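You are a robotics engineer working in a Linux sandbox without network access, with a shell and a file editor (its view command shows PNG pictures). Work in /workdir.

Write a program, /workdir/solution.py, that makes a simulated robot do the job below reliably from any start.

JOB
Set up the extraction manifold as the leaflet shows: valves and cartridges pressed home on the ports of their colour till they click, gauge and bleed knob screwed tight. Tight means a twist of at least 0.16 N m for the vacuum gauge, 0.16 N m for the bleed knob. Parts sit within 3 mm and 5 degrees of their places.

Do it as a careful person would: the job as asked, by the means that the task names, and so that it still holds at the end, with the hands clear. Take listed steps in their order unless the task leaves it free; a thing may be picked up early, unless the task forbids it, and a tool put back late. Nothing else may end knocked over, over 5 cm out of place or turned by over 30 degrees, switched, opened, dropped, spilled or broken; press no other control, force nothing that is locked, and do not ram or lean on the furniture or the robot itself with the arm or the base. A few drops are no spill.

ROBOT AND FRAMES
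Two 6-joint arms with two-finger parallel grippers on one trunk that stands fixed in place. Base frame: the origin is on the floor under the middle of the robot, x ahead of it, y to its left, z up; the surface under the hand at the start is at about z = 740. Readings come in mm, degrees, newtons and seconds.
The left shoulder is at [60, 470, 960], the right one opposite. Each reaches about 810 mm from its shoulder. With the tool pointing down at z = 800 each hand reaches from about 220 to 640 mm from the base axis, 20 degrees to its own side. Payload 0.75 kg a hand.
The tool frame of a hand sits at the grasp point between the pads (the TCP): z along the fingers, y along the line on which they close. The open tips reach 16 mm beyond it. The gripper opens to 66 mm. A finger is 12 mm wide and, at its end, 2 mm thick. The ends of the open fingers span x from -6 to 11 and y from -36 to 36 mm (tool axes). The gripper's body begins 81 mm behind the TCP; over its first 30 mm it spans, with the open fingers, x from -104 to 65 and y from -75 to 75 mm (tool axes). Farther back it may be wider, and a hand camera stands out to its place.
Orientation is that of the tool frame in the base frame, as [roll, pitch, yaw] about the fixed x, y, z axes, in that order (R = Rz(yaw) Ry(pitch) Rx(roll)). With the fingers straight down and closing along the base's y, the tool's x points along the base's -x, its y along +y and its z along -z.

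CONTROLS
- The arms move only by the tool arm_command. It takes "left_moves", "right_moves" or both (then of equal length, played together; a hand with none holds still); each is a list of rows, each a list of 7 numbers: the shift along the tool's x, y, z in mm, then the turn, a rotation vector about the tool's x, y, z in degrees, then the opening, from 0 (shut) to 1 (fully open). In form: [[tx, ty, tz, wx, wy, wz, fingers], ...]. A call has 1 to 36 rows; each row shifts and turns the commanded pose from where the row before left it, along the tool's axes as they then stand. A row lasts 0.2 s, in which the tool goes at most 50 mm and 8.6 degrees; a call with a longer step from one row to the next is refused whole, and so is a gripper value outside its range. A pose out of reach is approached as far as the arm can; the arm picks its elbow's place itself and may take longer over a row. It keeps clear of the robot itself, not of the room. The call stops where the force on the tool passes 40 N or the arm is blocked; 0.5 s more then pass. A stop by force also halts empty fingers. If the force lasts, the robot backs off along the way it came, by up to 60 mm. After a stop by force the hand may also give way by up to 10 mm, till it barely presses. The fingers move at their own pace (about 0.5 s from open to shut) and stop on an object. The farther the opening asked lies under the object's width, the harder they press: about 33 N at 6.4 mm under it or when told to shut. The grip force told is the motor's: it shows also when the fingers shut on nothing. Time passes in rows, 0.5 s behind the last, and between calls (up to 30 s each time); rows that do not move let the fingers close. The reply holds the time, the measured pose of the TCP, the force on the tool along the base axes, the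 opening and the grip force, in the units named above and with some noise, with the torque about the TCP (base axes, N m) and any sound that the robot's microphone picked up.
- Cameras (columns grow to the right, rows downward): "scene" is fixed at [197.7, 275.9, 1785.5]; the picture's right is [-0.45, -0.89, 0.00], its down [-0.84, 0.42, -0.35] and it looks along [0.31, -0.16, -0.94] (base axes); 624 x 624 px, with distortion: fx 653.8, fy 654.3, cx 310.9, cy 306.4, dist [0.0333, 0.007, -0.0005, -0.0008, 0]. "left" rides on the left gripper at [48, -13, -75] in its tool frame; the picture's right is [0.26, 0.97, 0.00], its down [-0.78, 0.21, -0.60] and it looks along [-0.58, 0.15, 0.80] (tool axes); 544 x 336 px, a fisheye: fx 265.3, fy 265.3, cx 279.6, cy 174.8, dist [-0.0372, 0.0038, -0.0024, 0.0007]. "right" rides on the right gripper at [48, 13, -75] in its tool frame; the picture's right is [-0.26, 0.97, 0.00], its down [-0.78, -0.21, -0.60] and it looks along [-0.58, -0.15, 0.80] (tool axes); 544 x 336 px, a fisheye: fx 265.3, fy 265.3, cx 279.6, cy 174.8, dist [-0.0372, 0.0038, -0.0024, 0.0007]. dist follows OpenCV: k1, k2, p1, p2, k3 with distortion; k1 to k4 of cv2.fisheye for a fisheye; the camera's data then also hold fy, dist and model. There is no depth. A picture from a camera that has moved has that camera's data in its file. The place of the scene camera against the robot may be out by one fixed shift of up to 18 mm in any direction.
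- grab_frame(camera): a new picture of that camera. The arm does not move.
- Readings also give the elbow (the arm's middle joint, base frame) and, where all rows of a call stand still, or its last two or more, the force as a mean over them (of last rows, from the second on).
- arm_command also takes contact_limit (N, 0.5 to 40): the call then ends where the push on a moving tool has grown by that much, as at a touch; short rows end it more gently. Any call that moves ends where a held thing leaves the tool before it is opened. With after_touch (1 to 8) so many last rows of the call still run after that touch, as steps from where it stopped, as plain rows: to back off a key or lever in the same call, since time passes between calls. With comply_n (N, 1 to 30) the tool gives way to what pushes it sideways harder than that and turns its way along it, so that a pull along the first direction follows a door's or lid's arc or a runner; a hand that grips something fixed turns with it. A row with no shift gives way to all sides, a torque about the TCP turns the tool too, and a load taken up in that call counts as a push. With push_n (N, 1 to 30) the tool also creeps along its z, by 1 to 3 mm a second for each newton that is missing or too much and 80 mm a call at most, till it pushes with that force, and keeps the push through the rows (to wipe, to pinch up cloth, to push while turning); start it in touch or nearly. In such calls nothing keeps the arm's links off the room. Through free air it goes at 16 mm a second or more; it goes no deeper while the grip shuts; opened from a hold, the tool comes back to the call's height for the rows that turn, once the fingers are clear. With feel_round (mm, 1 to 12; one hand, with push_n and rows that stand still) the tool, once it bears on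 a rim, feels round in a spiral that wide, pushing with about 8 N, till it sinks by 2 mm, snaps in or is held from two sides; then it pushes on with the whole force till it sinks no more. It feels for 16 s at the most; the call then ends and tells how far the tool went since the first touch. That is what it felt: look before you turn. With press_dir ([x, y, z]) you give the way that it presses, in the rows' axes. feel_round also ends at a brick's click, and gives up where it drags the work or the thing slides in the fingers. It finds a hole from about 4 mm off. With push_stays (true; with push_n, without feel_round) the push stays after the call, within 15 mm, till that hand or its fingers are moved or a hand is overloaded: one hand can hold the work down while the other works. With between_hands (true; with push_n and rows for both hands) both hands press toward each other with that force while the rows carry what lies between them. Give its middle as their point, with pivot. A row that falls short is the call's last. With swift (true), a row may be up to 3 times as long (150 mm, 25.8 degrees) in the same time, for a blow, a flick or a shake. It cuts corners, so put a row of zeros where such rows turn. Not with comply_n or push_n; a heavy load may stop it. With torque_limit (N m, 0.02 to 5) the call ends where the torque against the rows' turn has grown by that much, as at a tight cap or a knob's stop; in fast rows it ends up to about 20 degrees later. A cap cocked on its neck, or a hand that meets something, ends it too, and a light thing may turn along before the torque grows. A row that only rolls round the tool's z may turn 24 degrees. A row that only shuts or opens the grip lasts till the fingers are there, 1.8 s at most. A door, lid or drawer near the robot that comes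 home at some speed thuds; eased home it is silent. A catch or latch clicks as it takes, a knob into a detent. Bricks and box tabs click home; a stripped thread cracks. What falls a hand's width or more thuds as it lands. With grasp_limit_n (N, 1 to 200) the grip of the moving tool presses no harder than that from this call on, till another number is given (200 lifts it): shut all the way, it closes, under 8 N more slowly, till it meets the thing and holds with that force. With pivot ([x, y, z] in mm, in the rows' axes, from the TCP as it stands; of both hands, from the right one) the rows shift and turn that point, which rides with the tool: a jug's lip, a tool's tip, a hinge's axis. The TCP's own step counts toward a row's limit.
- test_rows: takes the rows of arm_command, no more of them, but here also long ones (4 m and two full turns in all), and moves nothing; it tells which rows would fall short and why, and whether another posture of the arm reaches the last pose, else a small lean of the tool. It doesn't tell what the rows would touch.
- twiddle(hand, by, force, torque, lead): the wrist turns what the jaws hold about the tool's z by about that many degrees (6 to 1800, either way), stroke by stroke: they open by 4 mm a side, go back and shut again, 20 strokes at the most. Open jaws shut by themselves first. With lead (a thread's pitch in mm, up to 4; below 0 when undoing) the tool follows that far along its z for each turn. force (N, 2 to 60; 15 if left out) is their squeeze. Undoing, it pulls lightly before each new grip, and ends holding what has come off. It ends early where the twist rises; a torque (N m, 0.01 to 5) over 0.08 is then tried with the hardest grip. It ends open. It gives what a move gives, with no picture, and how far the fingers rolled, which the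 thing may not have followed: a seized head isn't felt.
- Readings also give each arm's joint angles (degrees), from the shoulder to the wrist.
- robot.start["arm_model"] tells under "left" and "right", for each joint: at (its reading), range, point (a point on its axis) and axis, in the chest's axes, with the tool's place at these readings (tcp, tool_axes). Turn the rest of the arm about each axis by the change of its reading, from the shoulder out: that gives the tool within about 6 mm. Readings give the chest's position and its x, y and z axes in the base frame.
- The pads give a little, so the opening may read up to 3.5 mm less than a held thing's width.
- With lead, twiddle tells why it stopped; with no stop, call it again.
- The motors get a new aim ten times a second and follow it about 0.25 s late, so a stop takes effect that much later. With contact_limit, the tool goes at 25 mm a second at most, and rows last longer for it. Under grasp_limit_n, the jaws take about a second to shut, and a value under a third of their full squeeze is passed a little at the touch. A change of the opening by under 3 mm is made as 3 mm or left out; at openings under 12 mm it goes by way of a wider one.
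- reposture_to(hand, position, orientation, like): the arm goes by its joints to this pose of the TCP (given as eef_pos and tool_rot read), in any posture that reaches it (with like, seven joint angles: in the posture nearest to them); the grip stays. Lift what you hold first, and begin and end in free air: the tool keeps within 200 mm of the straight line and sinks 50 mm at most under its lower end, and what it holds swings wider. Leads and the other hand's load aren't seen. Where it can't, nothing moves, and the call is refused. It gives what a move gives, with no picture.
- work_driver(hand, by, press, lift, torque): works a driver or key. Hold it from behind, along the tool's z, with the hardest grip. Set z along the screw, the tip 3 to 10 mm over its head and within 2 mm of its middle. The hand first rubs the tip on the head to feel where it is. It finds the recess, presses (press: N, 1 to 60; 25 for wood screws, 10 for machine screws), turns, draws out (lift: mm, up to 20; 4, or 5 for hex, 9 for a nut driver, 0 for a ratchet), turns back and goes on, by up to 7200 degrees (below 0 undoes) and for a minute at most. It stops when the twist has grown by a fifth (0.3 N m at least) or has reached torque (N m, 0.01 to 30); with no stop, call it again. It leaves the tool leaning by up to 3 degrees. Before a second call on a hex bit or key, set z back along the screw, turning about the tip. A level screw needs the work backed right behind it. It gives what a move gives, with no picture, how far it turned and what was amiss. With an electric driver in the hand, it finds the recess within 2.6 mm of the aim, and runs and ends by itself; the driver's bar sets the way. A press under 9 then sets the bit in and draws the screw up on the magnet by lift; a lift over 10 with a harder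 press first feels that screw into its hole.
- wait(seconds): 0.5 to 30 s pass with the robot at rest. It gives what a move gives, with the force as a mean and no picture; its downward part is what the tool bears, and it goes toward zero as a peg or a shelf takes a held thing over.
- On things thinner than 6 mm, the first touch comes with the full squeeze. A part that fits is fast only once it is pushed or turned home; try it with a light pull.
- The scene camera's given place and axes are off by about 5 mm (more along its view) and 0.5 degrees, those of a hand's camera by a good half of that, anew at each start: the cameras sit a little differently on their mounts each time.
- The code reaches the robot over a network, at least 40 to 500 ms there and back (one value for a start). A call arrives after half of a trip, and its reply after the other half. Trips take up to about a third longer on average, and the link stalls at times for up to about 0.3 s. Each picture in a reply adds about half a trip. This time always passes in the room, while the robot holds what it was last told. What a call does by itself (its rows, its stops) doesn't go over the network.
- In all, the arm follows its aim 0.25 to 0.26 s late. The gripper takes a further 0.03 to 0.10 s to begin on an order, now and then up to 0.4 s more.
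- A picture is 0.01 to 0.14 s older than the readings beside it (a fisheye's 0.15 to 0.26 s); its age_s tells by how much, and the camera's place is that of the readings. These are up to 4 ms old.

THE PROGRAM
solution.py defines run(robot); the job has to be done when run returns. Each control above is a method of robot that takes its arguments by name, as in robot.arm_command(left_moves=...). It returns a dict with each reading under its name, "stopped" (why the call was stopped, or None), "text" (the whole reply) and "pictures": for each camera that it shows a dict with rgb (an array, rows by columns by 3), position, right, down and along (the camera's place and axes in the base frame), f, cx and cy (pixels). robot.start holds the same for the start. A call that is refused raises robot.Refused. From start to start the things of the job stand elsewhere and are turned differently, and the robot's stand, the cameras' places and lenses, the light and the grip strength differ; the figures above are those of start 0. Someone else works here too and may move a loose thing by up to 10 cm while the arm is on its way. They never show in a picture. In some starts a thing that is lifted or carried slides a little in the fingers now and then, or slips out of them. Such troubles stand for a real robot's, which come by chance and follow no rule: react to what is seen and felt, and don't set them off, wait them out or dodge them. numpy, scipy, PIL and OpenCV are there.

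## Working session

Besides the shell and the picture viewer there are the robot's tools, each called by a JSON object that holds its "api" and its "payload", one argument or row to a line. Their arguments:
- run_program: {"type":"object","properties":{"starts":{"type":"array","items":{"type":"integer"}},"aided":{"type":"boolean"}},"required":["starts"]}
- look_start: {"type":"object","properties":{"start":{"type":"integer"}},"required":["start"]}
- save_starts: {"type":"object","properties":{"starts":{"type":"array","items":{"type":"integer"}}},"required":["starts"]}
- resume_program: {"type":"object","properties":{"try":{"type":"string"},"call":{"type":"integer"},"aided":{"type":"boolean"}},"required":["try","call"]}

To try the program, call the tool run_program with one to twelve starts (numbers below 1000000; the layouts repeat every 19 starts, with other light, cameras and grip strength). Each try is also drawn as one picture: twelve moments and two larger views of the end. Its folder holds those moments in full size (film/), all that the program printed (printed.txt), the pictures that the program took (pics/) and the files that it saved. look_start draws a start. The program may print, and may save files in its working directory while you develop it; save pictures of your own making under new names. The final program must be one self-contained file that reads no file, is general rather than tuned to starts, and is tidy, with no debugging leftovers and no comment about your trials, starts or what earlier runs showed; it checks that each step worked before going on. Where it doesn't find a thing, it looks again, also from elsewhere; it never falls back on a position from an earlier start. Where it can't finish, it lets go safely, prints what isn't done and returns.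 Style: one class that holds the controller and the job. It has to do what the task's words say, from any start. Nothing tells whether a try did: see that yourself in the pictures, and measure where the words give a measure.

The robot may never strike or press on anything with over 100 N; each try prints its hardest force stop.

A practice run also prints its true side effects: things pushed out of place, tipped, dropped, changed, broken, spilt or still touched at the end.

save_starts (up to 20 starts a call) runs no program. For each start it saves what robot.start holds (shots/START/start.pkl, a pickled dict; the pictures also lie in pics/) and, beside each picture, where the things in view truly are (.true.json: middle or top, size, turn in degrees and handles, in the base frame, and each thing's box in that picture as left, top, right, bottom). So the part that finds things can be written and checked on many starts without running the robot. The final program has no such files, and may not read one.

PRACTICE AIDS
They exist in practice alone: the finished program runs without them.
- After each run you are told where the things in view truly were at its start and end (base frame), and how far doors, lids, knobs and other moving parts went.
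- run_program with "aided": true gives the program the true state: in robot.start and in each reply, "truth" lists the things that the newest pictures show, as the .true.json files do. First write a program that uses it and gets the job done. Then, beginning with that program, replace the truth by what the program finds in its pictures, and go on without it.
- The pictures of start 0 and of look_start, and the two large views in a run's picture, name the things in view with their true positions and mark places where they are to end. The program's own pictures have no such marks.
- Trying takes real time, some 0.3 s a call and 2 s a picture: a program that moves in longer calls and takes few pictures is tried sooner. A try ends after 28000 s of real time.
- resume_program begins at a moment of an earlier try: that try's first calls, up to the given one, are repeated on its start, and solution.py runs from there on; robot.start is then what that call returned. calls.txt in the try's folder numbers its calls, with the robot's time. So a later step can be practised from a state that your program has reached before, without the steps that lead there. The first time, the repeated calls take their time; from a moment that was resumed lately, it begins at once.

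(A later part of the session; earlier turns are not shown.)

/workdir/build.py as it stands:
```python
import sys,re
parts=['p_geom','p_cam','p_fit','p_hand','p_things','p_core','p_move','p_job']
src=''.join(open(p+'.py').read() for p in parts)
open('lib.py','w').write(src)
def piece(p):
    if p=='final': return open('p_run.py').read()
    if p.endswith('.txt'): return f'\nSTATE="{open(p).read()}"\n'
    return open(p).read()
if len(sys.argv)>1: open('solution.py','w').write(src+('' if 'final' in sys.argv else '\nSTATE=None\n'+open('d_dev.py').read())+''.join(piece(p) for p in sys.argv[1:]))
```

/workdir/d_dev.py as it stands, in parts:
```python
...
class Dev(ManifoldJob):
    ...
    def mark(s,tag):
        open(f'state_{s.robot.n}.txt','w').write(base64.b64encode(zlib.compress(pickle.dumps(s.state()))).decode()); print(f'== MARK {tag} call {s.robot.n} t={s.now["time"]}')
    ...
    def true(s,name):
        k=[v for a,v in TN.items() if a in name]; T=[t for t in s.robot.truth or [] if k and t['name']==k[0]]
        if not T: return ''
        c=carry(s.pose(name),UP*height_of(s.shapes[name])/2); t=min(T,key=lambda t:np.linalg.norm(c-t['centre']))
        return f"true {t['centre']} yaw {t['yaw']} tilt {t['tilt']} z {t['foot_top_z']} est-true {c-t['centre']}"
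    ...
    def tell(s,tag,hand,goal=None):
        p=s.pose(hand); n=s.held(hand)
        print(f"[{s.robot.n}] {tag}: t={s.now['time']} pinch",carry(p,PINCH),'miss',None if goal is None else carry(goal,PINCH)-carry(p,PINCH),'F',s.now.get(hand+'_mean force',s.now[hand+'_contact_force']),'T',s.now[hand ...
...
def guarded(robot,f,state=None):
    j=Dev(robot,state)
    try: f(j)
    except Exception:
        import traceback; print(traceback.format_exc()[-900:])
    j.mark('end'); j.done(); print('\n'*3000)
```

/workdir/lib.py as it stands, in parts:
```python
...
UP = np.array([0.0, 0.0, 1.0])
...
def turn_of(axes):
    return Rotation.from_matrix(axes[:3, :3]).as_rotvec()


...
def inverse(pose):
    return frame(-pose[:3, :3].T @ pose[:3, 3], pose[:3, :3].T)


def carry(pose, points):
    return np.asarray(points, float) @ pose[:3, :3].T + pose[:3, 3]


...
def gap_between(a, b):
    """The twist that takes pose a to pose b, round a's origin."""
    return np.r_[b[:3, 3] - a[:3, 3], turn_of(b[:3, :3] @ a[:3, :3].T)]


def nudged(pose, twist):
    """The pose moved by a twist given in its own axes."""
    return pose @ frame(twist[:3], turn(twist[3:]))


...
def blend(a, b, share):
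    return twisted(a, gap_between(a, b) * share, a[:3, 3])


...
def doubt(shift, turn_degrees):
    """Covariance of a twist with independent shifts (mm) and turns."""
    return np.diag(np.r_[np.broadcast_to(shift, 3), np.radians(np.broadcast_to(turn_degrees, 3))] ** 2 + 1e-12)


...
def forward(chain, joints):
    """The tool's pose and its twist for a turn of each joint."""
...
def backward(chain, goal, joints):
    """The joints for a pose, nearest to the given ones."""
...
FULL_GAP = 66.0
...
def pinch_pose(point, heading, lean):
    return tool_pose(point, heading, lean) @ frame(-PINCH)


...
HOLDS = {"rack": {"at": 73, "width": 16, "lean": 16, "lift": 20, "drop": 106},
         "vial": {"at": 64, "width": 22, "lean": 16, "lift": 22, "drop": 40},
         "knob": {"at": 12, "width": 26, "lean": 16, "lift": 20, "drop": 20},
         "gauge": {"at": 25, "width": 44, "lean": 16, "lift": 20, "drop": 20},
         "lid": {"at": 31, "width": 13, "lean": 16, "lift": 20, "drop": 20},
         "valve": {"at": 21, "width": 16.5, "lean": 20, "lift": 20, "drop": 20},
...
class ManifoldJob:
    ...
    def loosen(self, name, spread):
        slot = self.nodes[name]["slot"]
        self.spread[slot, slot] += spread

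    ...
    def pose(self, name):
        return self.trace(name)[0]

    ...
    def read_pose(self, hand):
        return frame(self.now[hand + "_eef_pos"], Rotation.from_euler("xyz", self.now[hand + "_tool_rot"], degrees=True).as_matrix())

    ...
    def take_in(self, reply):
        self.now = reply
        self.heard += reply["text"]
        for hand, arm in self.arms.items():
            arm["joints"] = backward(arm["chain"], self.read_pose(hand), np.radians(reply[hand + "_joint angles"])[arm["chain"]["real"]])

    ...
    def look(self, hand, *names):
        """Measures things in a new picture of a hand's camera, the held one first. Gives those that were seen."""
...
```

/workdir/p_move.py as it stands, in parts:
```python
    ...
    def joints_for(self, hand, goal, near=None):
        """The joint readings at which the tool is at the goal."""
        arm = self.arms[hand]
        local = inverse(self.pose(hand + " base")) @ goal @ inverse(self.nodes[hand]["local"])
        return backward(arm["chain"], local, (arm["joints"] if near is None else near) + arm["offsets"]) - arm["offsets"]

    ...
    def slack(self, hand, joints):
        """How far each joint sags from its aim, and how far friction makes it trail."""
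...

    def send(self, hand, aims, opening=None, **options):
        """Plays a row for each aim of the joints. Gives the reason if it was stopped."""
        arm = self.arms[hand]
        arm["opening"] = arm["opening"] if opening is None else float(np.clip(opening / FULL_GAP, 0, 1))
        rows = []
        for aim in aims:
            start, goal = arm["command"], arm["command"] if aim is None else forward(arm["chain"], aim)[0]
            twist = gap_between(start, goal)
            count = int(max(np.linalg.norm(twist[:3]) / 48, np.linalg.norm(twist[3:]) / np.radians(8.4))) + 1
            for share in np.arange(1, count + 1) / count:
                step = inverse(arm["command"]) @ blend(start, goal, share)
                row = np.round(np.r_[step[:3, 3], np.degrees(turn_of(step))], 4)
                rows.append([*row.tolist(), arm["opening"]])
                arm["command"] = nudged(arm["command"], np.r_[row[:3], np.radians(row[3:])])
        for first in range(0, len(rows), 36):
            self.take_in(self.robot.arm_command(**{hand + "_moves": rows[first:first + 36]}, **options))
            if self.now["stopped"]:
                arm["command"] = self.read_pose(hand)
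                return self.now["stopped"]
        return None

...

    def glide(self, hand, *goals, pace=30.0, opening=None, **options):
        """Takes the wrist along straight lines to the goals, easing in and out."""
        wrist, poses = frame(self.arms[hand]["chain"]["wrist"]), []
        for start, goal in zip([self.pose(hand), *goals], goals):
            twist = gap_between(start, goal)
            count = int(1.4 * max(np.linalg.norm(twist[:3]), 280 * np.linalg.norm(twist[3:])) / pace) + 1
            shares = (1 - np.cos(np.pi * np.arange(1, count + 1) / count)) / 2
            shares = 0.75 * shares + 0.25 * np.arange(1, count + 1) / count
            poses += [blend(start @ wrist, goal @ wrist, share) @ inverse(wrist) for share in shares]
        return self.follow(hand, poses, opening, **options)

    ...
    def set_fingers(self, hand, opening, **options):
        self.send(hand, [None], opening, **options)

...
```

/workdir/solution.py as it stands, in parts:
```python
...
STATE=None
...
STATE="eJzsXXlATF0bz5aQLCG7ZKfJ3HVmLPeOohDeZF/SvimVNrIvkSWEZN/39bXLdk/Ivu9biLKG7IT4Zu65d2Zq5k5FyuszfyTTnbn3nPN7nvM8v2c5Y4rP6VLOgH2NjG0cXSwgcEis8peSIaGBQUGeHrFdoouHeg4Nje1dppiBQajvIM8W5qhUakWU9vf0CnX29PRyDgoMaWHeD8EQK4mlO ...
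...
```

```bash
cd /workdir && python3 - <<'E'
s=open('p_move.py').read()
a=s.index("    def send(self"); b=s.index("    def glide")
s=s[:a]+'''    def send(self, hand, steps, **options):
        """Plays a row for each step: an aim for the joints, a new opening in mm, or None to hold still."""
        arm, rows = self.arms[hand], []
        for step in steps:
            if np.isscalar(step):
                arm["opening"] = float(np.clip(step / FULL_GAP, 0, 1))
            start = arm["command"]
            goal = forward(arm["chain"], step)[0] if np.ndim(step) else start
            twist = gap_between(start, goal)
            count = int(max(np.linalg.norm(twist[:3]) / 48, np.linalg.norm(twist[3:]) / np.radians(8.5))) + 1
            for share in np.arange(1, count + 1) / count:
                part = inverse(arm["command"]) @ blend(start, goal, share)
                row = np.round(np.r_[part[:3, 3], np.degrees(turn_of(part))], 4)
                rows.append([*row.tolist(), arm["opening"]])
                arm["command"] = nudged(arm["command"], np.r_[row[:3], np.radians(row[3:])])
        for first in range(0, len(rows), 36):
            self.take_in(self.robot.arm_command(**{hand + "_moves": rows[first:first + 36]}, **options))
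            if self.now["stopped"]:
                arm["command"] = self.read_pose(hand)
                return self.now["stopped"]
        return None

    def follow(self, hand, steps, **options):
        """Like send, but through poses, with sag and friction made up for. Leaves the joints at rest."""
        arm = self.arms[hand]
        joints, aims, resting = arm["joints"], [], True
        for step in steps:
            if not np.ndim(step):
                aims.append(step)
                resting = True
                continue
            before, joints = joints, self.joints_for(hand, step, joints)
            sag, drag = self.slack(hand, joints)
            push = drag * np.clip((joints - before) / np.radians(0.04), -1, 1)
            if resting and len(steps) > 1:
                aims.append(before - sag + push)
            aims.append(joints - sag + push)
            resting = False
        stopped = self.send(hand, aims + [None, None, joints - sag], **options)
        if not stopped:
            believed = backward(arm["chain"], arm["command"], arm["joints"])
            arm["command"] = forward(arm["chain"], believed + 0.4 * np.clip(arm["joints"] - joints, -0.02, 0.02))[0]
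        return stopped

'''+s[b:]
s=s.replace('''        return self.follow(hand, poses, opening, **options)''','''        return self.follow(hand, poses if opening is None else [opening, *poses], **options)''')
s=s.replace("self.send(hand, [None], opening, **options)","self.send(hand, [opening], **options)")
open('p_move.py','w').write(s)
E
cat > x5.py <<'E'
def job(j):
    h='right'; n='knob'; hold=HOLDS[n]
    def P(hd): return pinch_pose(carry(j.pose(n),UP*hold['at']),hd,24)
    def arc(a,b,step=7.4): return [P(x) for x in np.linspace(a,b,2+int(abs(b-a)/step))[1:]]
    def see(k):
        j.loosen(n,doubt([0,0,.5],0)); j.look(h,'tank',n); print(k,j.nodes[n]['local'][:3,3],j.true(n))
    stuck=0
    for k in range(24):
        j.follow(h,[hold['width']+7]+arc(35,115)+[None,0]+arc(115,35),grasp_limit_n=12); j.tell('turned',h,P(35)); lag=np.degrees(gap_between(j.pose(h),P(35))[3:]); print('   rot miss',lag)
        if k%3==2 or lag[2]<-.6: see(k)
        stuck+=lag[2]<-.6
        if stuck==2: break
    j.mark('snug')
    for g in (16,20,25,200):
        j.follow(h,[hold['width']+7]+arc(35,75)+[None,0]+arc(75,35,3),grasp_limit_n=g); j.tell(f'grip {g}',h,P(35)); print('   rot miss',np.degrees(gap_between(j.pose(h),P(35))[3:])); see(g)
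def run(robot): guarded(robot,job,STATE)
E
python3 build.py runs/013_start0/state_251.txt x5.py
```

```text
(no output)
```

{"api": "resume_program", "payload": {
  "try": "013_start0",
  "call": 251,
  "aided": true
}}

```text
start 0: the program ran to its end; ended at 705 s after 40 calls; force stops 0; side effects: sp bleed is still touched; picture: runs/014_start0/film.png
truly, at the start (base frame, mm): vial rack middle [391.0, 325.0, 781.0], turned -103.0 degrees; amber vial middle [555.0, 358.0, 782.0], turned -115.0 degrees; amber vial middle [536.0, 317.0, 782.0], turned -115.0 degrees; amber vial middle [517.0, 275.0, 782.0], turned -115.0 degrees; amber vial middle [497.0, 233.0, 782.0], turned -115.0 degrees; manifold lid middle [739.0, 365.0, 760.0], turned -97.0 degrees; flow valve middle [463.0, -269.0, 764.0], turned -110.0 degrees; flow valve middle [495.0, -183.0, 764.0], turned -110.0 degrees; flow valve middle [447.0, -312.0, 764.0], turned -110.0 degrees; flow valve middle [479.0, -226.0, 764.0], turned -110.0 degrees; extraction cartridge middle [526.0, -243.0, 786.0], turned -110.0 degrees; extraction cartridge middle [494.0, -329.0, 787.0], turned -110.0 degrees; extraction cartridge middle [542.0, -200.0, 786.0], turned -110.0 degrees; extraction cartridge middle [510.0, -286.0, 787.0], turned -110.0 degrees; vacuum gauge middle [613.0, -227.0, 757.0], turned -79.0 degrees; bleed knob middle [661.0, -311.0, 750.0], turned -106.0 degrees
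truly, at the end (base frame, mm): vial rack middle [537.0, 71.0, 792.0], turned -90.0 degrees; amber vial middle [537.0, -4.0, 792.0], turned -174.0 degrees; amber vial middle [537.0, 37.0, 792.0], turned -180.0 degrees; amber vial middle [516.0, 275.0, 782.0], turned -115.0 degrees; amber vial middle [497.0, 233.0, 782.0], turned -115.0 degrees; manifold lid middle [739.0, 365.0, 760.0], turned -97.0 degrees; flow valve middle [495.0, -183.0, 764.0], turned -110.0 degrees; extraction cartridge middle [526.0, -243.0, 786.0], turned -110.0 degrees; extraction cartridge middle [494.0, -329.0, 787.0], turned -110.0 degrees; extraction cartridge middle [542.0, -200.0, 786.0], turned -110.0 degrees; extraction cartridge middle [510.0, -286.0, 787.0], turned -110.0 degrees; vacuum gauge middle [613.0, -227.0, 757.0], turned -79.0 degrees; bleed knob middle [501.0, -74.0, 800.0], turned -87.0 degrees; glass vacuum tank middle [535.0, 40.0, 792.0], turned -90.0 degrees; cartridge block middle [494.0, -256.0, 749.0], turned -110.0 degrees; leaflet middle [819.0, -20.0, 873.0], turned -96.0 degrees
```

```bash
cd /workdir; grep -v '^$' $(ls -d runs/* | tail -1)/printed.txt | grep -v 'right tank: ok\|right knob: ok'
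```

```text
[252] turned: t=484.9 pinch [501.3 -70.  805.1] miss [ 0.8  0.5 -0.7] F [-1.0, -0.4, 0.3] T [0.06, 0.15, 0.0] gap 25.2 9.9
   rot miss [-0.  -0.   0.3]
[253] turned: t=493.1 pinch [500.8 -70.3 804.8] miss [ 1.3  0.7 -0.5] F [0.8, 0.8, 1.8] T [-0.26, 0.36, -0.05] gap 25.4 10.4
   rot miss [ 0.2 -0.2  0.1]
[254] turned: t=500.9 pinch [502.4 -69.1 804.7] miss [-0.3 -0.4 -0.3] F [-0.5, -0.3, -0.1] T [-0.07, 0.19, -0.03] gap 25.2 9.8
   rot miss [-0.  -0.   0.2]
2 [143.7 -33.9  51.2] true [501.0, -74.0, 802.0] yaw -1.0 tilt 0 z [793.0, 812.0] est-true [ 1.1  4.4 -0.7]
[256] turned: t=509.1 pinch [501.6 -70.  804. ] miss [ 0.5  0.4 -0.2] F [-5.4, -5.6, 0.4] T [0.26, -0.04, 0.02] gap 25.6 9.7
   rot miss [0.1 0.  0.1]
[257] turned: t=517.5 pinch [502.  -69.7 803.5] miss [0.1 0.1 0.3] F [-3.9, -3.5, -6.3] T [0.11, -0.21, 0.07] gap 25.2 10.1
   rot miss [ 0.2 -0.1  0.1]
[258] turned: t=526.2 pinch [501.4 -70.  803.1] miss [0.7 0.4 0.7] F [-6.8, -6.4, -2.3] T [0.33, -0.12, 0.03] gap 25.4 9.4
   rot miss [ 0.  -0.2 -0.1]
5 [143.7 -33.9  50.4] true [501.0, -74.0, 802.0] yaw 123.0 tilt 0 z [792.0, 811.0] est-true [ 1.1  4.4 -1.5]
[260] turned: t=534.8 pinch [502.3 -69.4 803.8] miss [-0.2 -0.2 -0.8] F [0.6, 0.1, 1.7] T [0.09, 0.16, 0.01] gap 25.2 10.1
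   rot miss [ 0.1  0.  -0. ]
[261] turned: t=542.5 pinch [502.9 -68.9 802.7] miss [-0.8 -0.7  0.3] F [0.0, -0.8, -1.3] T [-0.01, -0.14, -0.03] gap 25.6 9.8
   rot miss [ 0.1 -0.1 -0.2]
[262] turned: t=550.6 pinch [502.2 -69.4 803.5] miss [-0.1 -0.2 -0.5] F [-3.6, -4.3, -6.0] T [0.18, -0.29, 0.06] gap 25.4 10.1
   rot miss [ 0.1 -0.   0.2]
8 [143.7 -33.9  49.6] true [501.0, -74.0, 801.0] yaw -116.0 tilt 0 z [791.0, 810.0] est-true [ 1.1  4.4 -1.3]
[264] turned: t=560.1 pinch [501.7 -69.7 803.2] miss [ 0.4  0.1 -1. ] F [3.4, 3.1, 3.0] T [-0.14, 0.32, 0.01] gap 25.2 9.7
   rot miss [-0.2  0.1 -0.2]
[265] turned: t=568.5 pinch [502.  -69.4 803. ] miss [ 0.1 -0.2 -0.8] F [0.1, 0.0, 1.3] T [0.06, 0.17, 0.0] gap 25.4 9.6
   rot miss [-0.2  0.1  0.1]
[266] turned: t=576.1 pinch [502.  -69.3 802.4] miss [ 0.1 -0.3 -0.2] F [-2.9, -3.0, -1.7] T [0.03, -0.2, 0.05] gap 25.2 9.9
   rot miss [-0.   0.1  0.1]
11 [143.7 -33.9  48.7] true [501.0, -74.0, 800.0] yaw 1.0 tilt 0 z [790.0, 809.0] est-true [ 1.1  4.4 -1.2]
[268] turned: t=584.7 pinch [503.1 -68.6 800.5] miss [-1.  -1.   0.7] F [3.2, 2.2, -2.8] T [0.27, -0.18, 0.1] gap 25.4 10.0
   rot miss [-0.1  0.4  0.1]
[269] turned: t=593.2 pinch [502.3 -69.  801.4] miss [-0.2 -0.6 -0.2] F [4.5, 3.7, 0.0] T [-0.26, 0.18, 0.02] gap 25.6 10.3
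   rot miss [-0.   0.1 -0.4]
[270] turned: t=601.2 pinch [502.3 -69.  801.7] miss [-0.2 -0.6 -0.4] F [4.2, 3.0, 2.5] T [-0.28, 0.23, -0.01] gap 25.6 11.2
   rot miss [0.2 0.1 0.1]
14 [143.7 -33.9  48.5] true [501.0, -74.0, 800.0] yaw -75.0 tilt 0 z [790.0, 809.0] est-true [ 1.1  4.5 -1.4]
[272] turned: t=610.1 pinch [501.9 -69.3 800.8] miss [ 0.2 -0.2  0.3] F [0.1, -0.1, -3.2] T [0.26, -0.28, 0.13] gap 25.6 10.2
   rot miss [ 0.   0.1 -0.2]
[273] turned: t=618.4 pinch [501.8 -69.2 800.9] miss [ 0.3 -0.3  0.2] F [0.1, -0.7, 0.2] T [-0.02, -0.11, 0.03] gap 25.6 10.8
   rot miss [0.1 0.  0.1]
[274] turned: t=625.9 pinch [501.6 -69.5 801.6] miss [ 0.5 -0.  -0.5] F [0.9, 1.2, -0.2] T [-0.05, 0.08, 0.12] gap 25.6 10.8
   rot miss [ 0.1 -0.1 -0.2]
17 [143.6 -33.9  48. ] true [501.0, -74.0, 800.0] yaw -76.0 tilt 0 z [790.0, 809.0] est-true [ 1.1  4.5 -1.9]
[276] turned: t=634.1 pinch [500.4 -69.9 800.3] miss [1.6 0.3 0.3] F [-4.5, -4.1, 0.2] T [0.07, -0.14, 0.17] gap 25.6 11.2
   rot miss [ 0.1 -0.2 -0.2]
[277] turned: t=642.1 pinch [501.5 -69.1 799.9] miss [ 0.5 -0.4  0.7] F [0.7, 1.0, 0.0] T [-0.16, -0.01, 0.03] gap 25.6 11.4
   rot miss [ 0.  -0.1  0.3]
[278] turned: t=649.7 pinch [501.3 -69.3 799.7] miss [ 0.8 -0.3  0.9] F [-0.4, -0.7, -1.4] T [0.0, -0.06, 0.14] gap 25.6 10.9
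   rot miss [ 0.  -0.1 -0.2]
20 [143.6 -34.   48. ] true [500.0, -74.0, 800.0] yaw -76.0 tilt 0 z [790.0, 809.0] est-true [ 2.1  4.5 -1.9]
[280] turned: t=657.9 pinch [502.1 -68.8 800.8] miss [-0.1 -0.7 -0.2] F [-1.9, -1.0, -3.3] T [0.28, -0.26, 0.14] gap 25.6 10.8
   rot miss [-0.2  0.2 -0.3]
[281] turned: t=666.3 pinch [502.  -68.8 800.1] miss [ 0.1 -0.7  0.4] F [-2.1, -2.7, 0.1] T [0.07, -0.18, 0.11] gap 25.6 10.8
   rot miss [-0.1 -0.1  0.1]
[282] turned: t=674.0 pinch [501.7 -69.3 801.3] miss [ 0.4 -0.2 -0.7] F [4.6, 6.1, -0.2] T [-0.27, 0.01, -0.04] gap 25.6 11.0
   rot miss [ 0.  -0.1 -0. ]
23 [143.6 -34.   48. ] true [500.0, -74.0, 800.0] yaw -77.0 tilt 0 z [790.0, 809.0] est-true [ 2.1  4.5 -1.9]
== MARK snug call 283 t=674.0
[284] grip 16: t=682.1 pinch [501.7 -69.3 802.1] miss [ 0.4 -0.2 -1.5] F [0.7, 2.0, -1.7] T [-0.08, 0.07, 0.16] gap 25.4 16.2
   rot miss [ 0.2  0.2 -0.1]
16 [143.6 -34.   48. ] true [501.0, -74.0, 800.0] yaw -79.0 tilt 0 z [790.0, 809.0] est-true [ 1.1  4.5 -1.9]
[286] grip 20: t=689.3 pinch [500.9 -70.4 800.6] miss [ 1.1  0.9 -0. ] F [-2.5, -3.2, -1.5] T [0.04, -0.3, 0.26] gap 25.2 18.8
   rot miss [ 0.2  0.1 -0.4]
20 [143.6 -34.   47.9] true [501.0, -74.0, 800.0] yaw -87.0 tilt 0 z [790.0, 809.0] est-true [ 1.   4.5 -2. ]
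[288] grip 25: t=696.8 pinch [502.5 -68.7 800.9] miss [-0.4 -0.8 -0.3] F [1.3, 3.3, -5.0] T [-0.02, 0.0, 0.26] gap 25.2 22.1
   rot miss [ 0.1  0.1 -0.7]
25 [143.6 -34.   48.1] true [501.0, -74.0, 800.0] yaw -87.0 tilt 0 z [790.0, 809.0] est-true [ 1.   4.5 -1.8]
[290] grip 200: t=704.6 pinch [501.4 -70.  800.1] miss [0.6 0.5 0.5] F [5.9, 5.8, 0.5] T [-0.15, 0.2, 0.39] gap 25.0 33.5
   rot miss [ 0.3  0.3 -0.7]
200 [143.6 -34.   48.2] true [501.0, -74.0, 800.0] yaw -87.0 tilt 0 z [790.0, 809.0] est-true [ 1.   4.5 -1.7]
== MARK end call 291 t=704.6
```

```bash
cd /workdir && ls -la && wc -l p_*.py d_dev.py x*.py build.py
```

```text
total 1668
drwxr-xr-x  8 agent agent   4096 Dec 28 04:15 .
drwxr-xr-x 22 root  root    4096 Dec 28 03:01 ..
-rw-r--r--  1 agent agent    795 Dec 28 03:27 G.pkl
-rw-r--r--  1 agent agent   2352 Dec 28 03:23 ba.py
-rw-r--r--  1 agent agent    497 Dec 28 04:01 build.py
-rw-r--r--  1 agent agent   4634 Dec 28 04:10 d_dev.py
-rw-r--r--  1 agent agent   4186 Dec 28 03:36 dv.py
-rw-r--r--  1 agent agent 903414 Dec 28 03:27 fits.pkl
-rw-r--r--  1 agent agent 287283 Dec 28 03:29 lag.pkl
-rw-r--r--  1 agent agent  53137 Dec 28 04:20 lib.py
-rw-r--r--  1 agent agent   3894 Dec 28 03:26 m_dev.py
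-rw-r--r--  1 agent agent   2789 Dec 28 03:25 mounts.pkl
drwxr-xr-x  2 agent agent   4096 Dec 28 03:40 old
-rw-r--r--  1 agent agent   3030 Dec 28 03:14 p_cam.py
-rw-r--r--  1 agent agent  11147 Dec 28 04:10 p_core.py
-rw-r--r--  1 agent agent  11399 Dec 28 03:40 p_fit.py
-rw-r--r--  1 agent agent   4487 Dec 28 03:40 p_geom.py
-rw-r--r--  1 agent agent   3765 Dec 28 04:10 p_hand.py
-rw-r--r--  1 agent agent   6560 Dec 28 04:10 p_job.py
-rw-r--r--  1 agent agent   7086 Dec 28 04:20 p_move.py
-rw-r--r--  1 agent agent   5663 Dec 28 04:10 p_things.py
drwxr-xr-x  2 agent agent   4096 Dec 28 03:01 pics
drwxr-xr-x 22 agent agent   4096 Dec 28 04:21 runs
drwxr-xr-x 21 agent agent   4096 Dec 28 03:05 shots
-rw-r--r--  1 agent agent   1585 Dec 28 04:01 show.py
-rw-r--r--  1 agent agent 196850 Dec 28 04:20 solution.py
drwxr-xr-x  3 agent agent   4096 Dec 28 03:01 start0
-rw-r--r--  1 agent agent   1911 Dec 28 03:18 t1.py
-rw-r--r--  1 agent agent    255 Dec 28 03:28 t10.py
-rw-r--r--  1 agent agent   2079 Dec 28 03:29 t11.py
-rw-r--r--  1 agent agent   1609 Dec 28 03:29 t12.py
-rw-r--r--  1 agent agent    294 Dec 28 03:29 t13.py
-rw-r--r--  1 agent agent    598 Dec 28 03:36 t14.py
-rw-r--r--  1 agent agent    640 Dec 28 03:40 t15.py
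-rw-r--r--  1 agent agent   1770 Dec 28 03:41 t16.py
-rw-r--r--  1 agent agent    414 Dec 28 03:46 t17.py
-rw-r--r--  1 agent agent   1053 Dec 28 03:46 t18.py
-rw-r--r--  1 agent agent   1088 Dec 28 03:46 t19.py
-rw-r--r--  1 agent agent    830 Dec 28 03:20 t2.py
-rw-r--r--  1 agent agent    872 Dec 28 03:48 t20.py
-rw-r--r--  1 agent agent   1146 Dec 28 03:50 t21.py
-rw-r--r--  1 agent agent   2120 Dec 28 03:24 t3.py
-rw-r--r--  1 agent agent   1018 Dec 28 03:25 t4.py
-rw-r--r--  1 agent agent   1927 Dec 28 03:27 t5.py
-rw-r--r--  1 agent agent    463 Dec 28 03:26 t6.py
-rw-r--r--  1 agent agent   1672 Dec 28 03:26 t7.py
-rw-r--r--  1 agent agent    360 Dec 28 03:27 t8.py
-rw-r--r--  1 agent agent   3855 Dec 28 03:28 t9.py
-rw-r--r--  1 agent agent   1466 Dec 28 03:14 t_ortho.py
drwxr-xr-x  2 agent agent   4096 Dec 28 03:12 v
-rw-r--r--  1 agent agent    610 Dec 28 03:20 vz.py
-rw-r--r--  1 agent agent   1006 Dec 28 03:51 x1.py
-rw-r--r--  1 agent agent   1090 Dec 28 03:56 x2.py
-rw-r--r--  1 agent agent   1350 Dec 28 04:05 x3.py
-rw-r--r--  1 agent agent    617 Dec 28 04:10 x4.py
-rw-r--r--  1 agent agent    933 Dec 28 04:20 x5.py
-rw-r--r--  1 agent agent   2280 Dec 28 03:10 xbase.py
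   64 p_cam.py
  212 p_core.py
  213 p_fit.py
  140 p_geom.py
   81 p_hand.py
  120 p_job.py
  124 p_move.py
  103 p_things.py
   68 d_dev.py
   13 x1.py
   17 x2.py
   24 x3.py
   11 x4.py
   16 x5.py
   42 xbase.py
    9 build.py
 1257 total
```

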